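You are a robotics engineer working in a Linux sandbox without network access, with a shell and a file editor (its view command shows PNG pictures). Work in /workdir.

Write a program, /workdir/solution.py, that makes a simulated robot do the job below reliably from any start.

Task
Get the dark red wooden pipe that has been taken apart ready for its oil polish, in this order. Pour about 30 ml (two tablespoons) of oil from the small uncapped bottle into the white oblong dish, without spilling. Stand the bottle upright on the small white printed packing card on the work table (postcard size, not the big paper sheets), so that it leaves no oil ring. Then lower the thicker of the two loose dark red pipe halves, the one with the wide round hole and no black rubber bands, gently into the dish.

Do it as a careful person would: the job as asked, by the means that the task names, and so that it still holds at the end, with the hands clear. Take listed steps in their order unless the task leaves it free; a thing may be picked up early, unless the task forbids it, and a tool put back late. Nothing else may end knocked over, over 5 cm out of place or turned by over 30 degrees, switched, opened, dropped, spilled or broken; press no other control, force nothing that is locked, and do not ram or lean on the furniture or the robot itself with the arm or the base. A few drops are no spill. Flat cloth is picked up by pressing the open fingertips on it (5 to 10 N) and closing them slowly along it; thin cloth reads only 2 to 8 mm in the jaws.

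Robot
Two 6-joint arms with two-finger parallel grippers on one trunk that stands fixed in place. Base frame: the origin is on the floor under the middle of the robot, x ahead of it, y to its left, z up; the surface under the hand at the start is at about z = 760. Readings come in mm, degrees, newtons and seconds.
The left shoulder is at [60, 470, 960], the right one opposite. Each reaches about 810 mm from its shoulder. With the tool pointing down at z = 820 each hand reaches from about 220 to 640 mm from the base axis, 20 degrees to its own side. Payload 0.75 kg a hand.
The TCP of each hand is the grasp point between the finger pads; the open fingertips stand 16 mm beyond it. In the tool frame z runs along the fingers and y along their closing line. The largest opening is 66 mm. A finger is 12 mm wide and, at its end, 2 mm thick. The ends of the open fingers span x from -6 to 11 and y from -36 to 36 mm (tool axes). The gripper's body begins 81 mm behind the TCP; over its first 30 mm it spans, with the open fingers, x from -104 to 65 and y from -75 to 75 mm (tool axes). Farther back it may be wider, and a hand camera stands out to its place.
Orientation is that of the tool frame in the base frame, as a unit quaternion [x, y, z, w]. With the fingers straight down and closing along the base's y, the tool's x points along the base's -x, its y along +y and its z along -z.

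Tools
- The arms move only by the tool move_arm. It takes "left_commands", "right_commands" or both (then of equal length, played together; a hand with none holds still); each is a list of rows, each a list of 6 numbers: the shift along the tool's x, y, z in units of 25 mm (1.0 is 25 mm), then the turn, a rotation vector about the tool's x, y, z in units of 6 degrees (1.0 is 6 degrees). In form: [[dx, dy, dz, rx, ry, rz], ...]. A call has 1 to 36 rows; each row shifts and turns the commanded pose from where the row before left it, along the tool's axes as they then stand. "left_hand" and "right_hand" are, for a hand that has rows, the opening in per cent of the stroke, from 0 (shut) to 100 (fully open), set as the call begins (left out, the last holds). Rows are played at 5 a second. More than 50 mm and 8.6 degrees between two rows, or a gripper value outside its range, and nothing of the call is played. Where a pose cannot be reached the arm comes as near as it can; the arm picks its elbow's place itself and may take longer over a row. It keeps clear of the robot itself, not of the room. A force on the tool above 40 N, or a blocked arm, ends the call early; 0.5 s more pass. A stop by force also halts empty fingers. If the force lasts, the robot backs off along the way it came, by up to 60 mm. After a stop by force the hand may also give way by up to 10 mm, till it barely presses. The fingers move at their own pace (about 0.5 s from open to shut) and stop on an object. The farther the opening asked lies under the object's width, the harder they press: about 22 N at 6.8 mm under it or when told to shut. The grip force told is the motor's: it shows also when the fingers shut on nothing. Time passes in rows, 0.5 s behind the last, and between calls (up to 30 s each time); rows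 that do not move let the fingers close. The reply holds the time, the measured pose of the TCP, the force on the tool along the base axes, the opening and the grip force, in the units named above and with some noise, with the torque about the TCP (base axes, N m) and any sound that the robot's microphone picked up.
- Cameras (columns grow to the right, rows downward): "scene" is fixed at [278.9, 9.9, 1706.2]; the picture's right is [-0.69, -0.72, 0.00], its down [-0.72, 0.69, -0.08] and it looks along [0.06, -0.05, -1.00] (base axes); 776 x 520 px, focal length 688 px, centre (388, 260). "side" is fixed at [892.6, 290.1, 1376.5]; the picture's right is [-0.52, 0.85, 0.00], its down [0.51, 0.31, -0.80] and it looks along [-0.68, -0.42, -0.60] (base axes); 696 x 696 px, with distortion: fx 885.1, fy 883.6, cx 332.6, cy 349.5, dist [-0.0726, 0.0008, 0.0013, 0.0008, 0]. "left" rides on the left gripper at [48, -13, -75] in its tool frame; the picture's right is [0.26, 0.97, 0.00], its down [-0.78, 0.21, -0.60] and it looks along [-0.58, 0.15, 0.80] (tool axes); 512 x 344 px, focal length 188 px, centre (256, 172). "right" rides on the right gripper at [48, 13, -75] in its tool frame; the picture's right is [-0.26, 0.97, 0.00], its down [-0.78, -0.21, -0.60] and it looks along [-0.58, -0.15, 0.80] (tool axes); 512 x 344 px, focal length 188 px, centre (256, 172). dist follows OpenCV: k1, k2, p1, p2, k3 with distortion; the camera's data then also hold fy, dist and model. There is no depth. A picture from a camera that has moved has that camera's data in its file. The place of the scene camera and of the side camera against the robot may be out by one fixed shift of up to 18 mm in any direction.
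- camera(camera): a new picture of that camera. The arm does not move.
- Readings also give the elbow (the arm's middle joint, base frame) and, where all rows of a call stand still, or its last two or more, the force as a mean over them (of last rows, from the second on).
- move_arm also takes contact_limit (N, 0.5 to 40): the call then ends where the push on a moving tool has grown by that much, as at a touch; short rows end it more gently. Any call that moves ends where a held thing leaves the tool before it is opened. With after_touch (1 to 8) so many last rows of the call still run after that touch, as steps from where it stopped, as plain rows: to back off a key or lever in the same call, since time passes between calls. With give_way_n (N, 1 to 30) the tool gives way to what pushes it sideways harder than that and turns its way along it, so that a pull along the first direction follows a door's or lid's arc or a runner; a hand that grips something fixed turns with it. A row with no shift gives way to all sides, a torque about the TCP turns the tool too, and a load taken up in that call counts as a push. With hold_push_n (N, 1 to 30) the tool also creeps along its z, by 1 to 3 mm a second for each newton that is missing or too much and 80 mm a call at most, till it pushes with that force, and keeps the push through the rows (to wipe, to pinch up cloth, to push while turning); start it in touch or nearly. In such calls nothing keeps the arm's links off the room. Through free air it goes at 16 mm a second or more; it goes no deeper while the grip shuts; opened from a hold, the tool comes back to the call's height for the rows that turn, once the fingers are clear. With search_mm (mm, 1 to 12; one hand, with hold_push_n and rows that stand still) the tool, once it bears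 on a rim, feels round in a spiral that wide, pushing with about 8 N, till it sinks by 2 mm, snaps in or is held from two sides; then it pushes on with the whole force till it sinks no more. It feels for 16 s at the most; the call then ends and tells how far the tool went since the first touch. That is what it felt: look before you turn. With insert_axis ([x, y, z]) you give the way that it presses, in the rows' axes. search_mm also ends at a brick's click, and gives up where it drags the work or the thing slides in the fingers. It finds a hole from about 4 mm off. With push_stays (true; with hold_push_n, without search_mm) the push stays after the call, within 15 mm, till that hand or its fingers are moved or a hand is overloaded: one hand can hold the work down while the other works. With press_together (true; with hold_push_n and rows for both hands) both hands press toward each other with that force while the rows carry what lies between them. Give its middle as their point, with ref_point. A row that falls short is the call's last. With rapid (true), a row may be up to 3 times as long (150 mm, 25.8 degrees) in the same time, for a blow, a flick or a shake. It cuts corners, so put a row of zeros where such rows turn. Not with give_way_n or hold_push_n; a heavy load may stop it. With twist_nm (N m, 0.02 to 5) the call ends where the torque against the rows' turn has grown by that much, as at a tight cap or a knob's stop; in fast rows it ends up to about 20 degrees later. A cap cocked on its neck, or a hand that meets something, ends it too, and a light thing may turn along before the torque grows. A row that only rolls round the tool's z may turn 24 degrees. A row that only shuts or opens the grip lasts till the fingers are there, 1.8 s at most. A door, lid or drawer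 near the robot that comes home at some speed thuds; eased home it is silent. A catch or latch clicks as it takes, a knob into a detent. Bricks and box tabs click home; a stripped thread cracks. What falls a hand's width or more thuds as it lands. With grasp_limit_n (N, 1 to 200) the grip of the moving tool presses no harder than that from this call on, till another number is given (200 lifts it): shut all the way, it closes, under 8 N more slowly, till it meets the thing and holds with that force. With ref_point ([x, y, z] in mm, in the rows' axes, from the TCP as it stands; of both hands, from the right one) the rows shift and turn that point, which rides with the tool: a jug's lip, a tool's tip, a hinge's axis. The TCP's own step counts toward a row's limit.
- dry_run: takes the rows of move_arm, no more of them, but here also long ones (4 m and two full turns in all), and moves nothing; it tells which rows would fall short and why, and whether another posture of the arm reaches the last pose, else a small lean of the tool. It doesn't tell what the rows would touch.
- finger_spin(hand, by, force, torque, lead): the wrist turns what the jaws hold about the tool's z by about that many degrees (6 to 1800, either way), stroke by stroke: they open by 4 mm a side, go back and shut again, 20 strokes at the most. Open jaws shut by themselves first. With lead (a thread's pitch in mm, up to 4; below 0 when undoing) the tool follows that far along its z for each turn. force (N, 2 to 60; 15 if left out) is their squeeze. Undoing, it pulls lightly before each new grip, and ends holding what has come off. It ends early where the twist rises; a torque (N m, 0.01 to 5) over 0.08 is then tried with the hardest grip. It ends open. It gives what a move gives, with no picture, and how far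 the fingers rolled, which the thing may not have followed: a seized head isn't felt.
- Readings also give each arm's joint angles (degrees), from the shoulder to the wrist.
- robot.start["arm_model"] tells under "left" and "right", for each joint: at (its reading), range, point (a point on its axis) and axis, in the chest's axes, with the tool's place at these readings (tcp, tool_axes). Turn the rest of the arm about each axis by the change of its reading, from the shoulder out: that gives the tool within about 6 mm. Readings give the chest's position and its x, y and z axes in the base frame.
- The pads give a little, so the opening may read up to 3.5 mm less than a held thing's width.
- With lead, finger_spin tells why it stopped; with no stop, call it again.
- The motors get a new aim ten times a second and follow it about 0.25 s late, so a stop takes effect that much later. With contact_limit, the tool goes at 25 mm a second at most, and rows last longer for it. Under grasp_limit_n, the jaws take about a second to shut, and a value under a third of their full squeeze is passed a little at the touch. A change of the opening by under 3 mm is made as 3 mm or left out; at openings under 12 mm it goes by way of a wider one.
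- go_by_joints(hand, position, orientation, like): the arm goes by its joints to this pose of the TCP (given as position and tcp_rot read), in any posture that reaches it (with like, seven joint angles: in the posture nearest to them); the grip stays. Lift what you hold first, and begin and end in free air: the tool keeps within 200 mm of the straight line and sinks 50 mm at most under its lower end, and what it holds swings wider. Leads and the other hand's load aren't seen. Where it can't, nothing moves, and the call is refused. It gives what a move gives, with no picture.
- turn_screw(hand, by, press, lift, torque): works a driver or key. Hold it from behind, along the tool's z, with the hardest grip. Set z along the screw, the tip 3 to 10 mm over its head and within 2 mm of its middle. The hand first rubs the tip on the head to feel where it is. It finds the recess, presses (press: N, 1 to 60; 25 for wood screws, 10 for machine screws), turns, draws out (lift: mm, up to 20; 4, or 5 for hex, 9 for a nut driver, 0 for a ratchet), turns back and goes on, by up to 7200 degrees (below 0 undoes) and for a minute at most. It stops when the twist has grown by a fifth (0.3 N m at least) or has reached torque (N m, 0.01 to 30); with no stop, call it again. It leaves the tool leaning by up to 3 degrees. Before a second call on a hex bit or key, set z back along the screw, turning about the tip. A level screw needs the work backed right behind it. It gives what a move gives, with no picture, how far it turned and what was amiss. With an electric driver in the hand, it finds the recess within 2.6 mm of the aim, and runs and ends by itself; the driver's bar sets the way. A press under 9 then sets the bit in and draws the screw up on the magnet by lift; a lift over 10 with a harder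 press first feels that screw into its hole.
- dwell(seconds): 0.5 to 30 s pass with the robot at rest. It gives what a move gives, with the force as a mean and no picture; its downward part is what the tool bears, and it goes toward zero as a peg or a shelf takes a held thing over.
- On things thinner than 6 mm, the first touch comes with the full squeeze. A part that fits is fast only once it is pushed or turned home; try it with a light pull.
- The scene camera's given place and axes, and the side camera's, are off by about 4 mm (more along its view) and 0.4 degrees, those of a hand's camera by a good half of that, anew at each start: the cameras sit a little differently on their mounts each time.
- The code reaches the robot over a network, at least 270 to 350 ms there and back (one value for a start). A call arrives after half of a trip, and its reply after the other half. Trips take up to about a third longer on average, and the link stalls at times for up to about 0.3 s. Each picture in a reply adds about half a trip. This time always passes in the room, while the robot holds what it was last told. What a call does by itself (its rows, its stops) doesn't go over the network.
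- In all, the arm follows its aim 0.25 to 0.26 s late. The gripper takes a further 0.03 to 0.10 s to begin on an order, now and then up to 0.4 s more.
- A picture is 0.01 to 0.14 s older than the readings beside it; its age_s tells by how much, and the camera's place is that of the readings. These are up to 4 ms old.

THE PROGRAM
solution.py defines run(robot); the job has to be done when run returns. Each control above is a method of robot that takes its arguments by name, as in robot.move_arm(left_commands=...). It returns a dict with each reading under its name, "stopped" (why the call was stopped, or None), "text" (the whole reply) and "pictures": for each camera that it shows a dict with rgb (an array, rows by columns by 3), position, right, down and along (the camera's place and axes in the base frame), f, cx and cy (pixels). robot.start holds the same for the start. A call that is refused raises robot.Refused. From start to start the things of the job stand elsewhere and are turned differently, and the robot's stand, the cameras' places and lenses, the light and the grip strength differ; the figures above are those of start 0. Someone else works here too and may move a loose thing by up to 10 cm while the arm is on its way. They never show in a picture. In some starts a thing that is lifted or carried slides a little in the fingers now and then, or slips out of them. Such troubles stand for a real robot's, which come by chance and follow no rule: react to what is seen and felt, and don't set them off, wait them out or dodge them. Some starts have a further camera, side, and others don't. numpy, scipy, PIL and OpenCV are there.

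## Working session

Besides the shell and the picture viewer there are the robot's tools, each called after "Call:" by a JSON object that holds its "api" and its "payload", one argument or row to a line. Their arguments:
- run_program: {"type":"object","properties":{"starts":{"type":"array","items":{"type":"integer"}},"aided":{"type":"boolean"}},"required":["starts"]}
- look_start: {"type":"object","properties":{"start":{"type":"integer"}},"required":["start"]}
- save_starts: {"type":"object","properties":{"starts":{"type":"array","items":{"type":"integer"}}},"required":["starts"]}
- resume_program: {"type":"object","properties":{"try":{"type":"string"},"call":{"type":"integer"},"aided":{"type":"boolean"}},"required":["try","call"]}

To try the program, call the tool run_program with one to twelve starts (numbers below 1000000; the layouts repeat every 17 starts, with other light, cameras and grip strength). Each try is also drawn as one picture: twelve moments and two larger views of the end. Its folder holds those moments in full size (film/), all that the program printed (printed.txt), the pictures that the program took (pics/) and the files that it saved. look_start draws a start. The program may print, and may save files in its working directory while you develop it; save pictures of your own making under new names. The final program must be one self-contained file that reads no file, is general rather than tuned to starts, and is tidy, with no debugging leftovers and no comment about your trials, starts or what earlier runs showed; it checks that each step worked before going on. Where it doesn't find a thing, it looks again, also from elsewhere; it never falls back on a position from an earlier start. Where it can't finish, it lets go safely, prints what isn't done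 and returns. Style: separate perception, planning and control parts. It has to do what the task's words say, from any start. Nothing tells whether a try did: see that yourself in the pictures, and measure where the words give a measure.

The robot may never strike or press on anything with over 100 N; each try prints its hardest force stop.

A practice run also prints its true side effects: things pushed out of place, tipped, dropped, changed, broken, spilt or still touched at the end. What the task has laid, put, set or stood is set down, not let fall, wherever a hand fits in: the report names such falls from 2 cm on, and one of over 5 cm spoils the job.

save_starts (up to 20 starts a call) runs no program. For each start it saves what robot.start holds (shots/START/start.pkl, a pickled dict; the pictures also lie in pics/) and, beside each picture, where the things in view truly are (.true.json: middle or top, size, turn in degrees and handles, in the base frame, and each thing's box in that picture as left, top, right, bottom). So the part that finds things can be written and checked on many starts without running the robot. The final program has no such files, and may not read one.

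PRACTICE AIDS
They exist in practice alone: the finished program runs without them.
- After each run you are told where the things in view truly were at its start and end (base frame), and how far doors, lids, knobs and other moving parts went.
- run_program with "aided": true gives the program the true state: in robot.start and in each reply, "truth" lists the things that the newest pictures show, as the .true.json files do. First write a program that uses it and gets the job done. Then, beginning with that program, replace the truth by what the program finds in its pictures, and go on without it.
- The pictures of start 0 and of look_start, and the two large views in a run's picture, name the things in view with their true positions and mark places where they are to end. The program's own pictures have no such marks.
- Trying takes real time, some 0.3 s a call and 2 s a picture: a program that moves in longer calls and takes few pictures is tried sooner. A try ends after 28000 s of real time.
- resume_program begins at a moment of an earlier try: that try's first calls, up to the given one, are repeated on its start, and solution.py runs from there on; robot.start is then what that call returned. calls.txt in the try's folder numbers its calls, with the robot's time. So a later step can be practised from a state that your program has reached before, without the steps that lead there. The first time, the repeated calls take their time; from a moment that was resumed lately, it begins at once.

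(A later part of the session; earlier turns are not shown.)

```bash
cd /workdir; python3 -c "
import pickle, json, numpy as np, cv2
for s in range(17):
    d=pickle.load(open(f'shots/{s}/start.pkl','rb'))
    print('START',s,list(d['pictures']), d['left_position'], d['right_position'], d['chest position'], d['left_tcp_rot'], d['right_tcp_rot'])
    p=d['pictures']['scene']; print('   scene',p['position'],p['along'],p['f'],p['rgb'].shape)
    if 'side' in d['pictures']:
        p=d['pictures']['side']; print('   side',p['position'],p['along'],p['f'],p['rgb'].shape)
    t=json.load(open(f'shots/{s}/pics/000_scene.true.json'))
    for th in t['things']:
        if th['name'] in ('lid','paper towel','tin of paste wax'): continue
        print('    ',th['name'],th['centre'],th.get('size'),th.get('yaw'),th.get('foot_top_z'), 'box' in th)
"
```

```text
START 0 ['scene', 'right', 'left', 'side'] [263.8, 120.6, 1094.3] [382.7, -168.7, 983.5] [-0.1, 0.0, 960.0] [0.001, 1.0, 0.004, -0.004] [-0.001, 1.0, -0.004, -0.003]
   scene [ 278.9    9.9 1706.2] [ 0.0556 -0.0533 -0.997 ] 687.8 (520, 776, 3)
   side [ 892.6  290.1 1376.5] [-0.6833 -0.4201 -0.5972] 885.1 (696, 696, 3)
     bottle of mineral oil [369.0, -146.0, 821.0] [46.0, 46.0, 123.0] -111.0 [760.0, 883.0] True
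     oblong dish [494.0, 74.0, 768.0] [224.0, 110.0, 17.0] 97.0 [760.0, 777.0] True
     packing card [477.0, -131.0, 761.0] [127.0, 76.0, 2.0] -72.0 [760.0, 761.0] True
     padauk pipe bowl [360.0, 40.0, 777.0] [45.0, 34.0, 35.0] -90.0 [760.0, 795.0] True
     blue polishing cloth [445.0, 46.0, 772.0] None None None True
     padauk pipe stem [468.0, 106.0, 775.0] [45.0, 34.0, 22.0] -90.0 [764.0, 786.0] True
     pat of beeswax [497.0, 157.0, 768.0] [26.0, 21.0, 8.0] 59.0 [764.0, 772.0] True
START 1 ['scene', 'right', 'left', 'side'] [297.1, 193.1, 1106.8] [342.3, -91.1, 1004.4] [0.0, -0.1, 960.1] [0.0, 1.0, 0.004, -0.003] [0.0, 1.0, -0.006, -0.004]
   scene [ 541.7  116.4 1669.9] [-0.3514 -0.174  -0.9199] 714.3 (520, 776, 3)
   side [-117.3 -414.6 1400.1] [ 0.5509  0.6194 -0.5594] 852.8 (696, 696, 3)
     bottle of mineral oil [348.0, -78.0, 821.0] [46.0, 46.0, 123.0] -72.0 [760.0, 883.0] True
     oblong dish [402.0, 112.0, 768.0] [224.0, 110.0, 17.0] -90.0 [760.0, 777.0] True
     packing card [455.0, -76.0, 761.0] [127.0, 76.0, 2.0] 2.0 [760.0, 761.0] True
     padauk pipe bowl [310.0, 90.0, 777.0] [45.0, 34.0, 35.0] -90.0 [760.0, 795.0] True
     pat of beeswax [389.0, 30.0, 768.0] [26.0, 21.0, 8.0] -128.0 [764.0, 772.0] True
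     padauk pipe stem [424.0, 77.0, 775.0] [45.0, 34.0, 22.0] 83.0 [764.0, 786.0] True
     blue polishing cloth [454.0, 134.0, 772.0] None None None True
START 2 ['scene', 'right', 'left', 'side'] [305.1, 179.7, 1068.1] [333.8, -116.7, 982.8] [-0.1, -0.0, 960.2] [0.001, 1.0, 0.004, -0.004] [-0.001, 1.0, -0.004, -0.005]
   scene [ 574.4   49.  1680. ] [-0.3651 -0.0498 -0.9296] 712.8 (520, 776, 3)
   side [ 756.7 -563.5 1803. ] [-0.3718  0.4847 -0.7918] 885.1 (696, 696, 3)
     bottle of mineral oil [396.0, -61.0, 821.0] [46.0, 46.0, 123.0] 159.0 [760.0, 883.0] True
     oblong dish [435.0, 110.0, 768.0] [224.0, 110.0, 17.0] -90.0 [760.0, 777.0] True
     packing card [479.0, -111.0, 761.0] [127.0, 76.0, 2.0] -84.0 [760.0, 761.0] True
     padauk pipe bowl [303.0, 154.0, 777.0] [45.0, 34.0, 35.0] 161.0 [760.0, 795.0] True
     pat of beeswax [422.0, 28.0, 768.0] [26.0, 21.0, 8.0] -127.0 [764.0, 772.0] True
     padauk pipe stem [457.0, 75.0, 775.0] [45.0, 34.0, 22.0] 84.0 [764.0, 786.0] True
     blue polishing cloth [487.0, 132.0, 772.0] None None None True
     bloodwood pipe stem [629.0, 237.0, 794.0] [45.0, 34.0, 22.0] -27.0 [783.0, 805.0] False
     rubber ring [630.0, 220.0, 785.0] None None None False
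     bloodwood pipe bowl [629.0, 237.0, 778.0] [45.0, 34.0, 35.0] -27.0 [761.0, 796.0] False
     rubber ring [709.0, -14.0, 762.0] None None None False
START 3 ['scene', 'right', 'left', 'side'] [278.2, 82.8, 1067.9] [333.5, -118.9, 983.3] [0.1, 0.1, 959.9] [0.001, 1.0, 0.006, -0.004] [-0.001, 1.0, -0.004, -0.003]
   scene [ 426.7  243.  1669.8] [-0.059  -0.3361 -0.94  ] 714.3 (520, 776, 3)
   side [ 389.8  865.6 1635.4] [-0.0193 -0.7733 -0.6337] 885.1 (696, 696, 3)
     bottle of mineral oil [395.0, -150.0, 821.0] [46.0, 46.0, 123.0] -90.0 [760.0, 883.0] True
     oblong dish [485.0, 60.0, 768.0] [224.0, 110.0, 17.0] -90.0 [760.0, 777.0] True
     packing card [515.0, -160.0, 761.0] [127.0, 76.0, 2.0] -90.0 [760.0, 761.0] True
     padauk pipe bowl [360.0, 40.0, 777.0] [45.0, 34.0, 35.0] -90.0 [760.0, 795.0] True
     pat of beeswax [472.0, -22.0, 768.0] [26.0, 21.0, 8.0] -127.0 [764.0, 772.0] True
     padauk pipe stem [507.0, 25.0, 775.0] [45.0, 34.0, 22.0] 84.0 [764.0, 786.0] True
     blue polishing cloth [537.0, 82.0, 772.0] None None None True
START 4 ['scene', 'right', 'left', 'side'] [332.8, 120.3, 1020.7] [303.7, -181.2, 1110.1] [-0.0, 0.1, 960.0] [0.001, 1.0, 0.004, -0.004] [-0.001, 1.0, -0.004, -0.005]
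   scene [  32.9  -24.5 1697.7] [ 0.2658 -0.0111 -0.964 ] 673.3 (520, 776, 3)
   side [ 730.   331.2 1425.9] [-0.5731 -0.4878 -0.6584] 883.2 (696, 696, 3)
     bottle of mineral oil [295.0, -150.0, 821.0] [46.0, 46.0, 123.0] -90.0 [760.0, 883.0] True
     oblong dish [385.0, 60.0, 768.0] [224.0, 110.0, 17.0] -90.0 [760.0, 777.0] True
     packing card [415.0, -160.0, 761.0] [127.0, 76.0, 2.0] -90.0 [760.0, 761.0] True
     padauk pipe bowl [260.0, 40.0, 777.0] [45.0, 34.0, 35.0] -90.0 [760.0, 795.0] True
     blue polishing cloth [437.0, 82.0, 772.0] None None None True
     padauk pipe stem [407.0, 25.0, 775.0] [45.0, 34.0, 22.0] 84.0 [764.0, 786.0] True
     pat of beeswax [372.0, -22.0, 768.0] [26.0, 21.0, 8.0] -127.0 [764.0, 772.0] True
     bloodwood pipe stem [579.0, 187.0, 794.0] [45.0, 34.0, 22.0] -27.0 [783.0, 805.0] True
     bloodwood pipe bowl [579.0, 187.0, 778.0] [45.0, 34.0, 35.0] -27.0 [761.0, 796.0] True
     walnut pipe stem [641.0, 163.0, 795.0] [44.0, 33.0, 22.0] -35.0 [784.0, 806.0] True
     rubber ring [640.0, 147.0, 785.0] None None None True
     walnut pipe bowl [641.0, 163.0, 779.0] [44.0, 33.0, 35.0] -35.0 [761.0, 796.0] True
     maple pipe stem [686.0, 144.0, 794.0] [45.0, 36.0, 22.0] -28.0 [783.0, 805.0] True
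     rubber ring [686.0, 127.0, 785.0] None None None True
START 5 ['scene', 'right', 'left', 'side'] [383.2, 166.4, 982.6] [322.9, -144.7, 1028.1] [-0.1, -0.2, 960.2] [0.001, 1.0, 0.004, -0.005] [0.0, 1.0, -0.004, -0.004]
   scene [ 111.1  215.7 1666.1] [ 0.2378 -0.3637 -0.9007] 714.3 (520, 776, 3)
   side [ 691.2 -879.9 1559.2] [-0.358   0.7149 -0.6007] 885.1 (696, 696, 3)
     bottle of mineral oil [345.0, -150.0, 821.0] [46.0, 46.0, 123.0] -90.0 [760.0, 883.0] True
     oblong dish [435.0, 60.0, 768.0] [224.0, 110.0, 17.0] -90.0 [760.0, 777.0] True
     packing card [465.0, -160.0, 761.0] [127.0, 76.0, 2.0] -90.0 [760.0, 761.0] True
     padauk pipe bowl [310.0, 40.0, 777.0] [45.0, 34.0, 35.0] -90.0 [760.0, 795.0] True
     blue polishing cloth [487.0, 82.0, 772.0] None None None True
     padauk pipe stem [457.0, 25.0, 775.0] [45.0, 34.0, 22.0] 84.0 [764.0, 786.0] True
     pat of beeswax [422.0, -22.0, 768.0] [26.0, 21.0, 8.0] -127.0 [764.0, 772.0] True
     bloodwood pipe stem [629.0, 187.0, 794.0] [45.0, 34.0, 22.0] -27.0 [783.0, 805.0] True
     rubber ring [630.0, 170.0, 785.0] None None None False
     bloodwood pipe bowl [629.0, 187.0, 778.0] [45.0, 34.0, 35.0] -27.0 [761.0, 796.0] False
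     walnut pipe stem [691.0, 163.0, 795.0] [44.0, 33.0, 22.0] -35.0 [784.0, 806.0] True
     rubber ring [690.0, 147.0, 785.0] None None None False
     walnut pipe bowl [691.0, 163.0, 779.0] [44.0, 33.0, 35.0] -35.0 [761.0, 796.0] False
     order list [706.0, 218.0, 761.0] None None None True
     maple pipe stem [736.0, 144.0, 794.0] [45.0, 36.0, 22.0] -28.0 [783.0, 805.0] True
START 6 ['scene', 'right', 'left', 'side'] [331.6, 123.7, 982.4] [269.1, -108.5, 1086.0] [0.0, 0.1, 959.9] [0.0, 1.0, 0.005, -0.003] [-0.001, 1.0, -0.005, -0.003]
   scene [ 611.6   58.6 2004.6] [-0.3332 -0.1107 -0.9363] 714.3 (520, 776, 3)
   side [ 701.1  466.  1325.9] [-0.5552 -0.6239 -0.5501] 854.9 (696, 696, 3)
     bottle of mineral oil [295.0, -150.0, 821.0] [46.0, 46.0, 123.0] -90.0 [760.0, 883.0] True
     oblong dish [385.0, 60.0, 768.0] [224.0, 110.0, 17.0] -90.0 [760.0, 777.0] True
     packing card [415.0, -160.0, 761.0] [127.0, 76.0, 2.0] -90.0 [760.0, 761.0] True
     padauk pipe bowl [260.0, 40.0, 777.0] [45.0, 34.0, 35.0] -90.0 [760.0, 795.0] True
     blue polishing cloth [437.0, 82.0, 772.0] None None None True
     padauk pipe stem [407.0, 26.0, 775.0] [45.0, 34.0, 22.0] 84.0 [764.0, 786.0] True
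     pat of beeswax [372.0, -22.0, 768.0] [26.0, 21.0, 8.0] -127.0 [764.0, 772.0] True
     bloodwood pipe stem [579.0, 187.0, 794.0] [45.0, 34.0, 22.0] -27.0 [783.0, 805.0] False
     bloodwood pipe bowl [579.0, 187.0, 778.0] [45.0, 34.0, 35.0] -27.0 [761.0, 796.0] False
     walnut pipe stem [641.0, 163.0, 795.0] [44.0, 33.0, 22.0] -35.0 [784.0, 806.0] False
     walnut pipe bowl [641.0, 163.0, 779.0] [44.0, 33.0, 35.0] -35.0 [761.0, 796.0] False
     maple pipe stem [686.0, 145.0, 794.0] [45.0, 36.0, 22.0] -28.0 [783.0, 805.0] False
     order list [656.0, 218.0, 761.0] None None None True
     maple pipe bowl [686.0, 145.0, 778.0] [45.0, 36.0, 35.0] -28.0 [761.0, 796.0] False
START 7 ['scene', 'right', 'left', 'side'] [331.4, 124.4, 1007.6] [323.7, -143.3, 1035.5] [0.0, 0.1, 959.9] [0.001, 1.0, 0.006, -0.003] [0.0, 1.0, -0.004, -0.003]
   scene [ 697.  -210.5 1992.2] [-0.3007  0.1817 -0.9363] 714.3 (520, 776, 3)
   side [ 824.   619.8 1730.7] [-0.4266 -0.5422 -0.7239] 885.1 (696, 696, 3)
     bottle of mineral oil [384.0, -52.0, 821.0] [46.0, 46.0, 123.0] 130.0 [760.0, 883.0] True
     oblong dish [485.0, 60.0, 768.0] [224.0, 110.0, 17.0] -90.0 [760.0, 777.0] True
     packing card [482.0, -154.0, 761.0] [127.0, 76.0, 2.0] -17.0 [760.0, 761.0] True
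     padauk pipe bowl [358.0, 128.0, 777.0] [45.0, 34.0, 35.0] 108.0 [760.0, 795.0] True
     padauk pipe stem [507.0, 25.0, 775.0] [45.0, 34.0, 22.0] 84.0 [764.0, 786.0] True
     pat of beeswax [472.0, -22.0, 768.0] [26.0, 21.0, 8.0] -127.0 [764.0, 772.0] True
     blue polishing cloth [537.0, 82.0, 772.0] None None None True
     bloodwood pipe stem [679.0, 187.0, 794.0] [45.0, 34.0, 22.0] -27.0 [783.0, 805.0] True
     bloodwood pipe bowl [679.0, 187.0, 778.0] [45.0, 34.0, 35.0] -27.0 [761.0, 796.0] True
     rubber ring [693.0, 196.0, 785.0] None None None False
START 8 ['scene', 'right', 'left', 'side'] [358.1, 217.1, 1062.4] [276.2, -87.6, 1055.1] [0.2, 0.1, 960.1] [0.0, 1.0, 0.003, -0.003] [0.0, 1.0, -0.005, -0.003]
   scene [ 522.1   41.3 1667.5] [-0.3734 -0.0517 -0.9262] 714.3 (520, 776, 3)
   side [-179.   374.1 1507. ] [ 0.5627 -0.4833 -0.6707] 797.2 (696, 696, 3)
     bottle of mineral oil [295.0, -100.0, 821.0] [46.0, 46.0, 123.0] -90.0 [760.0, 883.0] True
     oblong dish [385.0, 110.0, 768.0] [224.0, 110.0, 17.0] -90.0 [760.0, 777.0] True
     packing card [415.0, -110.0, 761.0] [127.0, 76.0, 2.0] -90.0 [760.0, 761.0] True
     padauk pipe bowl [260.0, 90.0, 777.0] [45.0, 34.0, 35.0] -90.0 [760.0, 795.0] True
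     blue polishing cloth [437.0, 132.0, 772.0] None None None True
     pat of beeswax [372.0, 28.0, 768.0] [26.0, 21.0, 8.0] -127.0 [764.0, 772.0] True
     padauk pipe stem [407.0, 76.0, 775.0] [45.0, 34.0, 22.0] 84.0 [764.0, 786.0] True
     bloodwood pipe stem [579.0, 237.0, 794.0] [45.0, 34.0, 22.0] -27.0 [783.0, 805.0] False
     rubber ring [580.0, 220.0, 785.0] None None None False
     bloodwood pipe bowl [579.0, 237.0, 778.0] [45.0, 34.0, 35.0] -27.0 [761.0, 796.0] False
     walnut pipe stem [641.0, 213.0, 795.0] [44.0, 33.0, 22.0] -35.0 [784.0, 806.0] False
     rubber ring [640.0, 197.0, 785.0] None None None False
     walnut pipe bowl [641.0, 213.0, 779.0] [44.0, 33.0, 35.0] -35.0 [761.0, 796.0] False
     maple pipe stem [686.0, 195.0, 794.0] [45.0, 36.0, 22.0] -28.0 [783.0, 805.0] False
     order list [656.0, 268.0, 761.0] None None None False
START 9 ['scene', 'right', 'left', 'side'] [330.5, 125.9, 1023.2] [318.6, -154.3, 1033.7] [0.2, -0.0, 960.1] [-0.001, 1.0, 0.004, -0.004] [0.0, 1.0, -0.004, -0.004]
   scene [ 402.4 -227.9 1685.8] [-0.1476  0.22   -0.9643] 630.3 (520, 776, 3)
   side [ 926.7  171.3 1329. ] [-0.7752 -0.308  -0.5515] 885.1 (696, 696, 3)
     bottle of mineral oil [390.0, -193.0, 821.0] [46.0, 46.0, 123.0] -19.0 [760.0, 883.0] True
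     oblong dish [418.0, 43.0, 768.0] [224.0, 110.0, 17.0] 102.0 [760.0, 777.0] True
     packing card [465.0, -160.0, 761.0] [127.0, 76.0, 2.0] -90.0 [760.0, 761.0] True
     padauk pipe bowl [310.0, 40.0, 777.0] [45.0, 34.0, 35.0] -90.0 [760.0, 795.0] True
     padauk pipe stem [389.0, 72.0, 775.0] [45.0, 34.0, 22.0] -84.0 [764.0, 786.0] True
     pat of beeswax [413.0, 125.0, 768.0] [26.0, 21.0, 8.0] 65.0 [764.0, 772.0] True
     blue polishing cloth [372.0, 10.0, 772.0] None None None True
     bloodwood pipe stem [629.0, 187.0, 794.0] [45.0, 34.0, 22.0] -27.0 [783.0, 805.0] True
     rubber ring [630.0, 170.0, 785.0] None None None True
     bloodwood pipe bowl [629.0, 187.0, 778.0] [45.0, 34.0, 35.0] -27.0 [761.0, 796.0] True
     walnut pipe stem [691.0, 163.0, 795.0] [44.0, 33.0, 22.0] -35.0 [784.0, 806.0] True
     rubber ring [690.0, 147.0, 785.0] None None None True
     walnut pipe bowl [691.0, 163.0, 779.0] [44.0, 33.0, 35.0] -35.0 [761.0, 796.0] True
START 10 ['scene', 'right', 'left', 'side'] [323.2, 145.2, 1052.7] [343.8, -85.4, 1011.5] [-0.1, -0.1, 959.9] [0.001, 1.0, 0.005, -0.003] [-0.001, 1.0, -0.006, -0.003]
   scene [ 513.5   42.4 1688.6] [-0.2938 -0.0605 -0.954 ] 712.5 (520, 776, 3)
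   side [ 920.6 -584.1 1649.5] [-0.5221  0.5073 -0.6856] 885.1 (696, 696, 3)
     bottle of mineral oil [379.0, -66.0, 821.0] [46.0, 46.0, 123.0] -38.0 [760.0, 883.0] True
     oblong dish [449.0, 112.0, 768.0] [224.0, 110.0, 17.0] 92.0 [760.0, 777.0] True
     packing card [465.0, -110.0, 761.0] [127.0, 76.0, 2.0] -90.0 [760.0, 761.0] True
     padauk pipe bowl [310.0, 90.0, 777.0] [45.0, 34.0, 35.0] -90.0 [760.0, 795.0] True
     blue polishing cloth [398.0, 87.0, 772.0] None None None True
     padauk pipe stem [426.0, 145.0, 775.0] [45.0, 34.0, 22.0] -94.0 [764.0, 786.0] True
     pat of beeswax [458.0, 194.0, 768.0] [26.0, 21.0, 8.0] 55.0 [764.0, 772.0] True
     bloodwood pipe stem [629.0, 237.0, 794.0] [45.0, 34.0, 22.0] -27.0 [783.0, 805.0] False
     rubber ring [630.0, 220.0, 785.0] None None None False
     bloodwood pipe bowl [629.0, 237.0, 778.0] [45.0, 34.0, 35.0] -27.0 [761.0, 796.0] False
START 11 ['scene', 'right', 'left', 'side'] [358.9, 214.7, 1065.5] [333.9, -117.2, 1016.7] [-0.1, -0.0, 959.9] [0.001, 1.0, 0.004, -0.004] [0.0, 1.0, -0.005, -0.003]
   scene [ 314.   110.2 1713.4] [-0.1062 -0.1539 -0.9824] 714.3 (520, 776, 3)
   side [ 632.7 -472.9 1390.9] [-0.4643  0.5728 -0.6755] 796.4 (696, 696, 3)
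     bottle of mineral oil [285.0, -69.0, 821.0] [46.0, 46.0, 123.0] -159.0 [760.0, 883.0] True
     oblong dish [403.0, 95.0, 768.0] [224.0, 110.0, 17.0] 86.0 [760.0, 777.0] True
     packing card [399.0, -117.0, 761.0] [127.0, 76.0, 2.0] -5.0 [760.0, 761.0] True
     padauk pipe bowl [260.0, 40.0, 777.0] [45.0, 34.0, 35.0] -90.0 [760.0, 795.0] True
     padauk pipe stem [384.0, 131.0, 775.0] [45.0, 34.0, 22.0] -100.0 [764.0, 786.0] True
     pat of beeswax [421.0, 176.0, 768.0] [26.0, 21.0, 8.0] 49.0 [764.0, 772.0] True
     blue polishing cloth [349.0, 76.0, 772.0] None None None True
     bloodwood pipe stem [579.0, 187.0, 794.0] [45.0, 34.0, 22.0] -27.0 [783.0, 805.0] False
     rubber ring [580.0, 170.0, 785.0] None None None False
     bloodwood pipe bowl [579.0, 187.0, 778.0] [45.0, 34.0, 35.0] -27.0 [761.0, 796.0] False
     walnut pipe stem [641.0, 163.0, 795.0] [44.0, 33.0, 22.0] -35.0 [784.0, 806.0] False
     walnut pipe bowl [641.0, 163.0, 779.0] [44.0, 33.0, 35.0] -35.0 [761.0, 796.0] False
     rubber ring [659.0, -64.0, 762.0] None None None True
     rubber ring [682.0, -79.0, 762.0] None None None True
START 12 ['scene', 'right', 'left', 'side'] [341.5, 94.3, 1037.6] [364.6, -204.9, 1008.3] [0.0, 0.1, 959.8] [0.001, 1.0, 0.005, -0.004] [-0.001, 1.0, -0.004, -0.004]
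   scene [-145.9  -81.  2007.1] [ 0.3546  0.0385 -0.9342] 714.3 (520, 776, 3)
   side [ 727.7  -62.9 1544.5] [-0.6     0.0338 -0.7993] 809.9 (696, 696, 3)
     bottle of mineral oil [295.0, -150.0, 821.0] [46.0, 46.0, 123.0] -90.0 [760.0, 883.0] True
     oblong dish [385.0, 60.0, 768.0] [224.0, 110.0, 17.0] -90.0 [760.0, 777.0] True
     packing card [415.0, -160.0, 761.0] [127.0, 76.0, 2.0] -90.0 [760.0, 761.0] True
     padauk pipe bowl [260.0, 40.0, 777.0] [45.0, 34.0, 35.0] -90.0 [760.0, 795.0] True
     blue polishing cloth [437.0, 82.0, 772.0] None None None True
     padauk pipe stem [407.0, 25.0, 775.0] [45.0, 34.0, 22.0] 84.0 [764.0, 786.0] True
     pat of beeswax [372.0, -22.0, 768.0] [26.0, 21.0, 8.0] -127.0 [764.0, 772.0] True
     bloodwood pipe stem [579.0, 187.0, 794.0] [45.0, 34.0, 22.0] -27.0 [783.0, 805.0] False
     rubber ring [580.0, 170.0, 785.0] None None None False
     bloodwood pipe bowl [579.0, 187.0, 778.0] [45.0, 34.0, 35.0] -27.0 [761.0, 796.0] False
     walnut pipe stem [641.0, 163.0, 795.0] [44.0, 33.0, 22.0] -35.0 [784.0, 806.0] False
     walnut pipe bowl [641.0, 163.0, 779.0] [44.0, 33.0, 35.0] -35.0 [761.0, 796.0] False
START 13 ['scene', 'right', 'left', 'side'] [388.8, 154.2, 982.6] [316.5, -158.8, 1077.8] [0.1, 0.1, 960.0] [0.001, 1.0, 0.005, -0.004] [-0.001, 1.0, -0.004, -0.003]
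   scene [ 561.2  -25.2 1664.9] [-0.3535 -0.0503 -0.9341] 714.3 (520, 776, 3)
   side [ 961.7  474.7 1673.8] [-0.5543 -0.4924 -0.6711] 885.1 (696, 696, 3)
     bottle of mineral oil [363.0, -163.0, 821.0] [46.0, 46.0, 123.0] -30.0 [760.0, 883.0] True
     oblong dish [435.0, 10.0, 768.0] [224.0, 110.0, 17.0] -90.0 [760.0, 777.0] True
     packing card [454.0, -179.0, 761.0] [127.0, 76.0, 2.0] -90.0 [760.0, 761.0] True
     padauk pipe bowl [324.0, 54.0, 777.0] [45.0, 34.0, 35.0] 151.0 [760.0, 795.0] True
     blue polishing cloth [487.0, 32.0, 772.0] None None None True
     padauk pipe stem [457.0, -25.0, 775.0] [45.0, 34.0, 22.0] 84.0 [764.0, 786.0] True
     bloodwood pipe stem [629.0, 137.0, 794.0] [45.0, 34.0, 22.0] -27.0 [783.0, 805.0] False
     pat of beeswax [422.0, -72.0, 768.0] [26.0, 21.0, 8.0] -127.0 [764.0, 772.0] True
     bloodwood pipe bowl [629.0, 137.0, 778.0] [45.0, 34.0, 35.0] -27.0 [761.0, 796.0] False
     rubber ring [643.0, 146.0, 785.0] None None None False
     walnut pipe stem [691.0, 113.0, 795.0] [44.0, 33.0, 22.0] -35.0 [784.0, 806.0] False
     walnut pipe bowl [691.0, 113.0, 779.0] [44.0, 33.0, 35.0] -35.0 [761.0, 796.0] False
     rubber ring [706.0, 120.0, 785.0] None None None False
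     order list [706.0, 168.0, 761.0] None None None False
     maple pipe stem [736.0, 94.0, 794.0] [45.0, 36.0, 22.0] -28.0 [783.0, 805.0] False
START 14 ['scene', 'right', 'left', 'side'] [366.9, 200.7, 1038.4] [340.8, -94.4, 982.4] [-0.1, -0.1, 959.9] [0.001, 1.0, 0.004, -0.004] [0.0, 1.0, -0.004, -0.003]
   scene [ 185.8  149.6 1702.8] [ 0.1237 -0.2382 -0.9633] 714.3 (520, 776, 3)
   side [ 742.4 -301.  1487.5] [-0.5298  0.3698 -0.7633] 735.7 (696, 696, 3)
     bottle of mineral oil [340.0, -125.0, 821.0] [46.0, 46.0, 123.0] -69.0 [760.0, 883.0] True
     oblong dish [426.0, 92.0, 768.0] [224.0, 110.0, 17.0] 86.0 [760.0, 777.0] True
     packing card [433.0, -136.0, 761.0] [127.0, 76.0, 2.0] -77.0 [760.0, 761.0] True
     padauk pipe bowl [310.0, 90.0, 777.0] [45.0, 34.0, 35.0] -90.0 [760.0, 795.0] True
     blue polishing cloth [372.0, 73.0, 772.0] None None None True
     padauk pipe stem [406.0, 128.0, 775.0] [45.0, 34.0, 22.0] -100.0 [764.0, 786.0] True
     pat of beeswax [444.0, 173.0, 768.0] [26.0, 21.0, 8.0] 49.0 [764.0, 772.0] True
     bloodwood pipe stem [629.0, 237.0, 794.0] [45.0, 34.0, 22.0] -27.0 [783.0, 805.0] False
     rubber ring [630.0, 220.0, 785.0] None None None False
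     bloodwood pipe bowl [629.0, 237.0, 778.0] [45.0, 34.0, 35.0] -27.0 [761.0, 796.0] False
     walnut pipe stem [691.0, 213.0, 795.0] [44.0, 33.0, 22.0] -35.0 [784.0, 806.0] True
     rubber ring [690.0, 197.0, 785.0] None None None True
     walnut pipe bowl [691.0, 213.0, 779.0] [44.0, 33.0, 35.0] -35.0 [761.0, 796.0] True
     rubber ring [709.0, -14.0, 762.0] None None None True
START 15 ['scene', 'right', 'left', 'side'] [363.3, 207.0, 1011.4] [273.8, -95.7, 1055.1] [-0.0, -0.0, 960.2] [0.001, 1.0, 0.004, -0.004] [0.0, 1.0, -0.005, -0.003]
   scene [  94.   197.5 1680.1] [ 0.2269 -0.273  -0.9349] 691.1 (520, 776, 3)
   side [ 782.   157.4 1512.4] [-0.623  -0.2266 -0.7486] 860.2 (696, 696, 3)
     bottle of mineral oil [328.0, -99.0, 821.0] [46.0, 46.0, 123.0] 62.0 [760.0, 883.0] True
     oblong dish [426.0, 106.0, 768.0] [224.0, 110.0, 17.0] -87.0 [760.0, 777.0] True
     packing card [439.0, -102.0, 761.0] [127.0, 76.0, 2.0] 100.0 [760.0, 761.0] True
     padauk pipe bowl [302.0, 130.0, 777.0] [45.0, 34.0, 35.0] 68.0 [760.0, 795.0] True
     blue polishing cloth [477.0, 131.0, 772.0] None None None True
     padauk pipe stem [449.0, 72.0, 775.0] [45.0, 34.0, 22.0] 86.0 [764.0, 786.0] True
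     pat of beeswax [417.0, 24.0, 768.0] [26.0, 21.0, 8.0] -125.0 [764.0, 772.0] True
     bloodwood pipe stem [629.0, 237.0, 794.0] [45.0, 34.0, 22.0] -27.0 [783.0, 805.0] False
     bloodwood pipe bowl [629.0, 237.0, 778.0] [45.0, 34.0, 35.0] -27.0 [761.0, 796.0] False
     walnut pipe stem [691.0, 213.0, 795.0] [44.0, 33.0, 22.0] -35.0 [784.0, 806.0] True
     walnut pipe bowl [691.0, 213.0, 779.0] [44.0, 33.0, 35.0] -35.0 [761.0, 796.0] False
     order list [706.0, 268.0, 761.0] None None None True
     maple pipe stem [736.0, 194.0, 794.0] [45.0, 36.0, 22.0] -28.0 [783.0, 805.0] True
     rubber ring [736.0, 177.0, 785.0] None None None True
START 16 ['scene', 'right', 'left', 'side'] [347.6, 233.0, 1063.2] [343.8, -83.7, 982.1] [-0.0, 0.2, 960.1] [0.001, 1.0, 0.003, -0.004] [0.0, 1.0, -0.005, -0.003]
   scene [ 148.6  160.2 1712.1] [ 0.1467 -0.198  -0.9692] 624.7 (520, 776, 3)
   side [ 904.5 -239.2 1367.7] [-0.7145  0.3125 -0.6259] 747.5 (696, 696, 3)
     bottle of mineral oil [338.0, -104.0, 821.0] [46.0, 46.0, 123.0] 23.0 [760.0, 883.0] True
     oblong dish [435.0, 110.0, 768.0] [224.0, 110.0, 17.0] -90.0 [760.0, 777.0] True
     packing card [457.0, -107.0, 761.0] [127.0, 76.0, 2.0] -57.0 [760.0, 761.0] True
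     padauk pipe bowl [302.0, 181.0, 777.0] [45.0, 34.0, 35.0] -102.0 [760.0, 795.0] True
     pat of beeswax [422.0, 28.0, 768.0] [26.0, 21.0, 8.0] -127.0 [764.0, 772.0] True
     padauk pipe stem [457.0, 76.0, 775.0] [45.0, 34.0, 22.0] 84.0 [764.0, 786.0] True
     blue polishing cloth [487.0, 132.0, 772.0] None None None True
     bloodwood pipe stem [629.0, 237.0, 794.0] [45.0, 34.0, 22.0] -27.0 [783.0, 805.0] True
     rubber ring [630.0, 220.0, 785.0] None None None True
     bloodwood pipe bowl [629.0, 237.0, 778.0] [45.0, 34.0, 35.0] -27.0 [761.0, 796.0] True
     rubber ring [709.0, -14.0, 762.0] None None None True
     walnut pipe stem [691.0, 213.0, 795.0] [44.0, 33.0, 22.0] -35.0 [784.0, 806.0] True
```

```bash
cd /workdir; mkdir -p viz; python3 -c "
import pickle, json, numpy as np, cv2
ims=[]
for s in range(17):
    d=pickle.load(open(f'shots/{s}/start.pkl','rb'))
    im=d['pictures']['scene']['rgb'][:,:,::-1].copy()
    im=cv2.resize(im,(776,520))
    cv2.putText(im,str(s),(10,40),0,1.3,(0,0,255),3)
    ims.append(im)
ims.append(ims[0]*0)
for k in range(3):
    g=ims[k*6:k*6+6]
    cv2.imwrite(f'viz/scene{k}.png',np.vstack([np.hstack(g[0:2]),np.hstack(g[2:4]),np.hstack(g[4:6])]))
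"
```

```text
(no output)
```

View /workdir/viz/scene0.png

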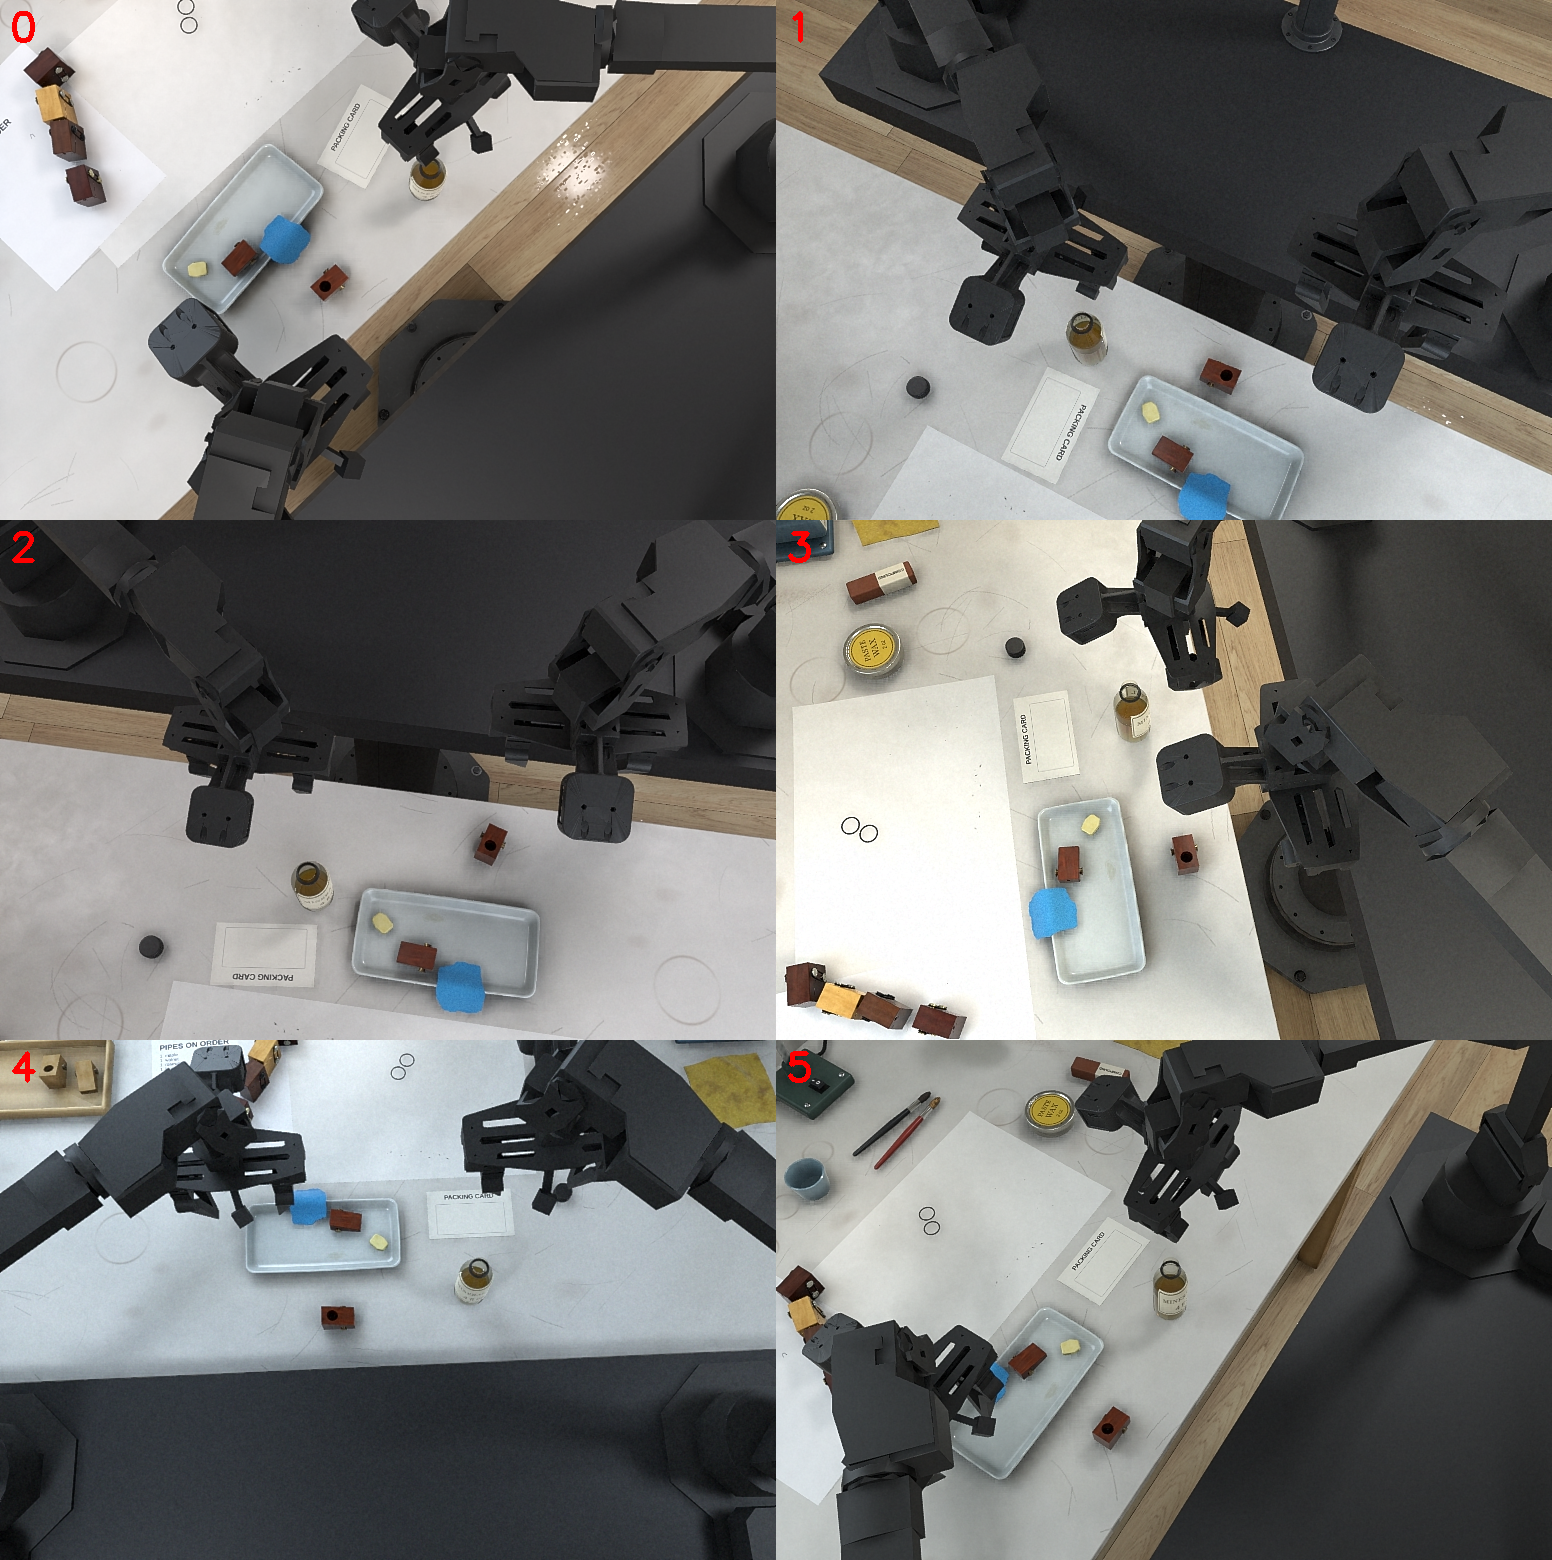

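View /workdir/viz/scene1.png

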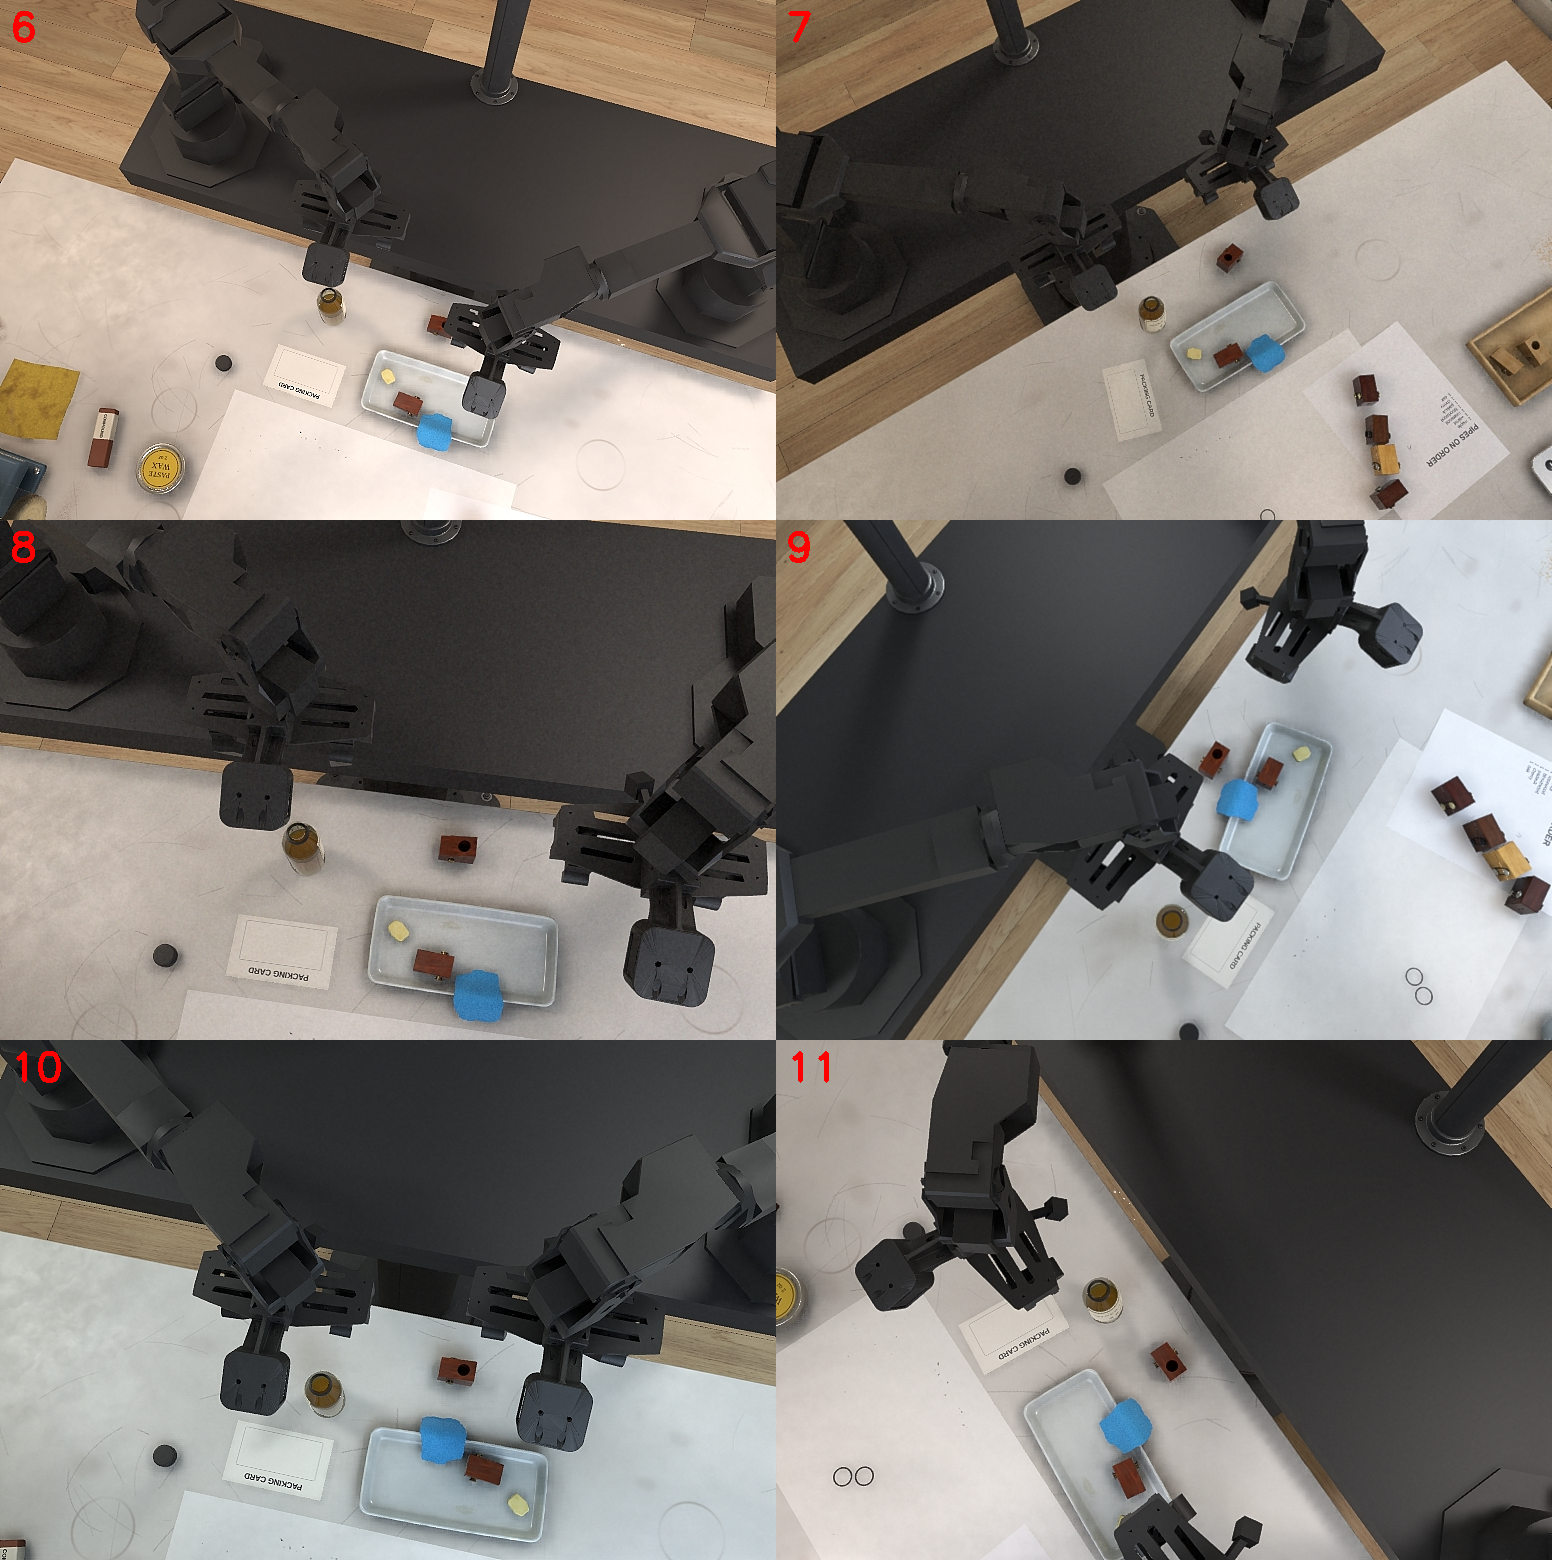

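View /workdir/viz/scene2.png

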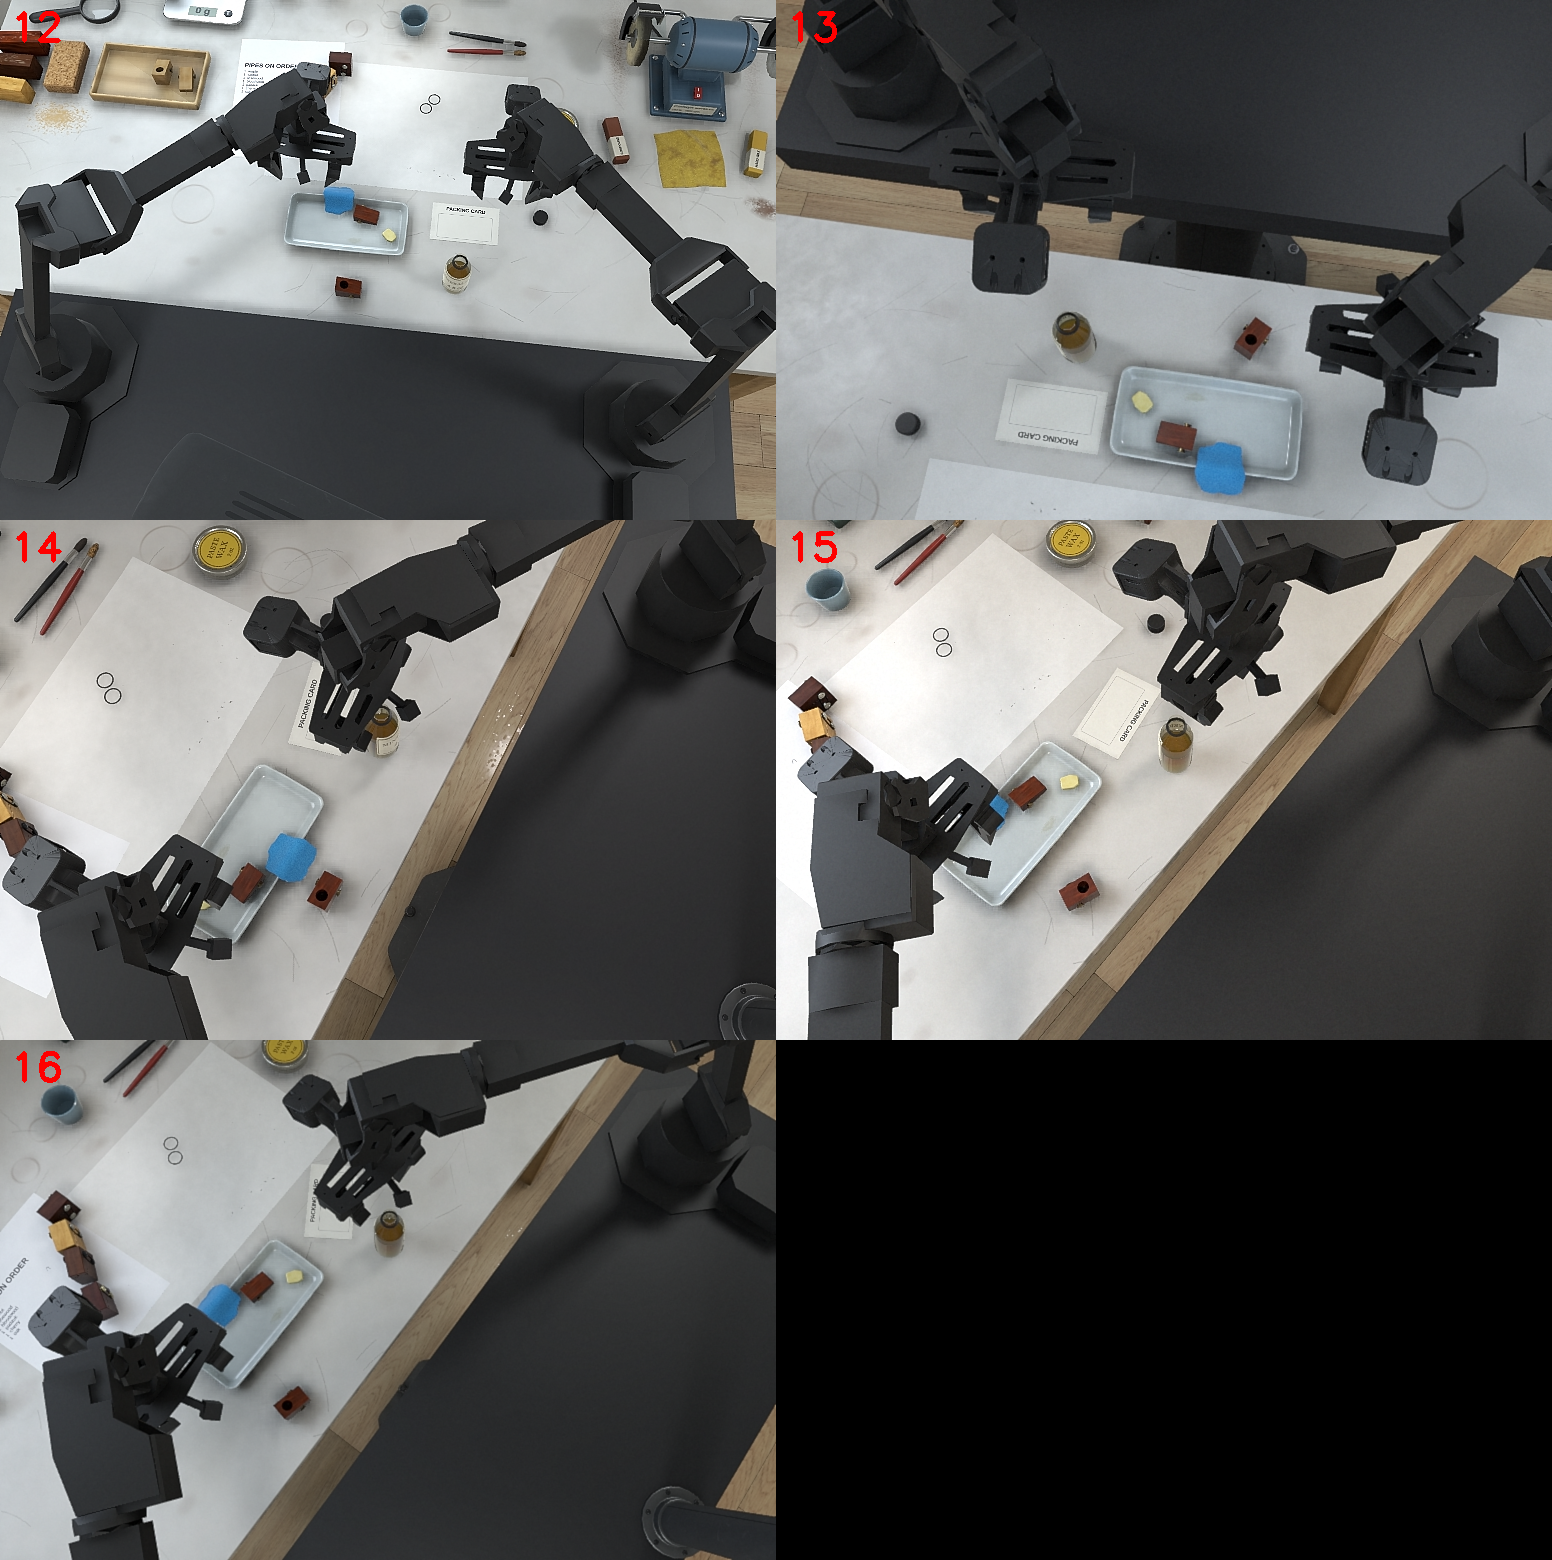

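```bash
cd /workdir; python3 -c "
import pickle, json, numpy as np, cv2
ims=[]
for s in range(17):
    d=pickle.load(open(f'shots/{s}/start.pkl','rb'))
    im=d['pictures']['side']['rgb'][:,:,::-1].copy()
    t=json.load(open(f'shots/{s}/pics/000_side.true.json'))
    b=[th for th in t['things'] if th['name'].startswith('bottle') and 'box' in th]
    if not b: ims.append(np.zeros((390,260,3),np.uint8)); continue
    b=b[0]['box']; cx=(b[0]+b[2])//2; cy=(b[1]+b[3])//2
    c=cv2.getRectSubPix(im,(90,135),(cx,cy))
    c=cv2.resize(c,(260,390),interpolation=cv2.INTER_CUBIC)
    cv2.putText(c,str(s),(10,40),0,1.0,(0,0,255),2)
    ims.append(c)
ims.append(ims[0]*0)
cv2.imwrite('viz/a.png',np.vstack([np.hstack(ims[0:6]),np.hstack(ims[6:12]),np.hstack(ims[12:18])]))
"
```

```text
(no output)
```

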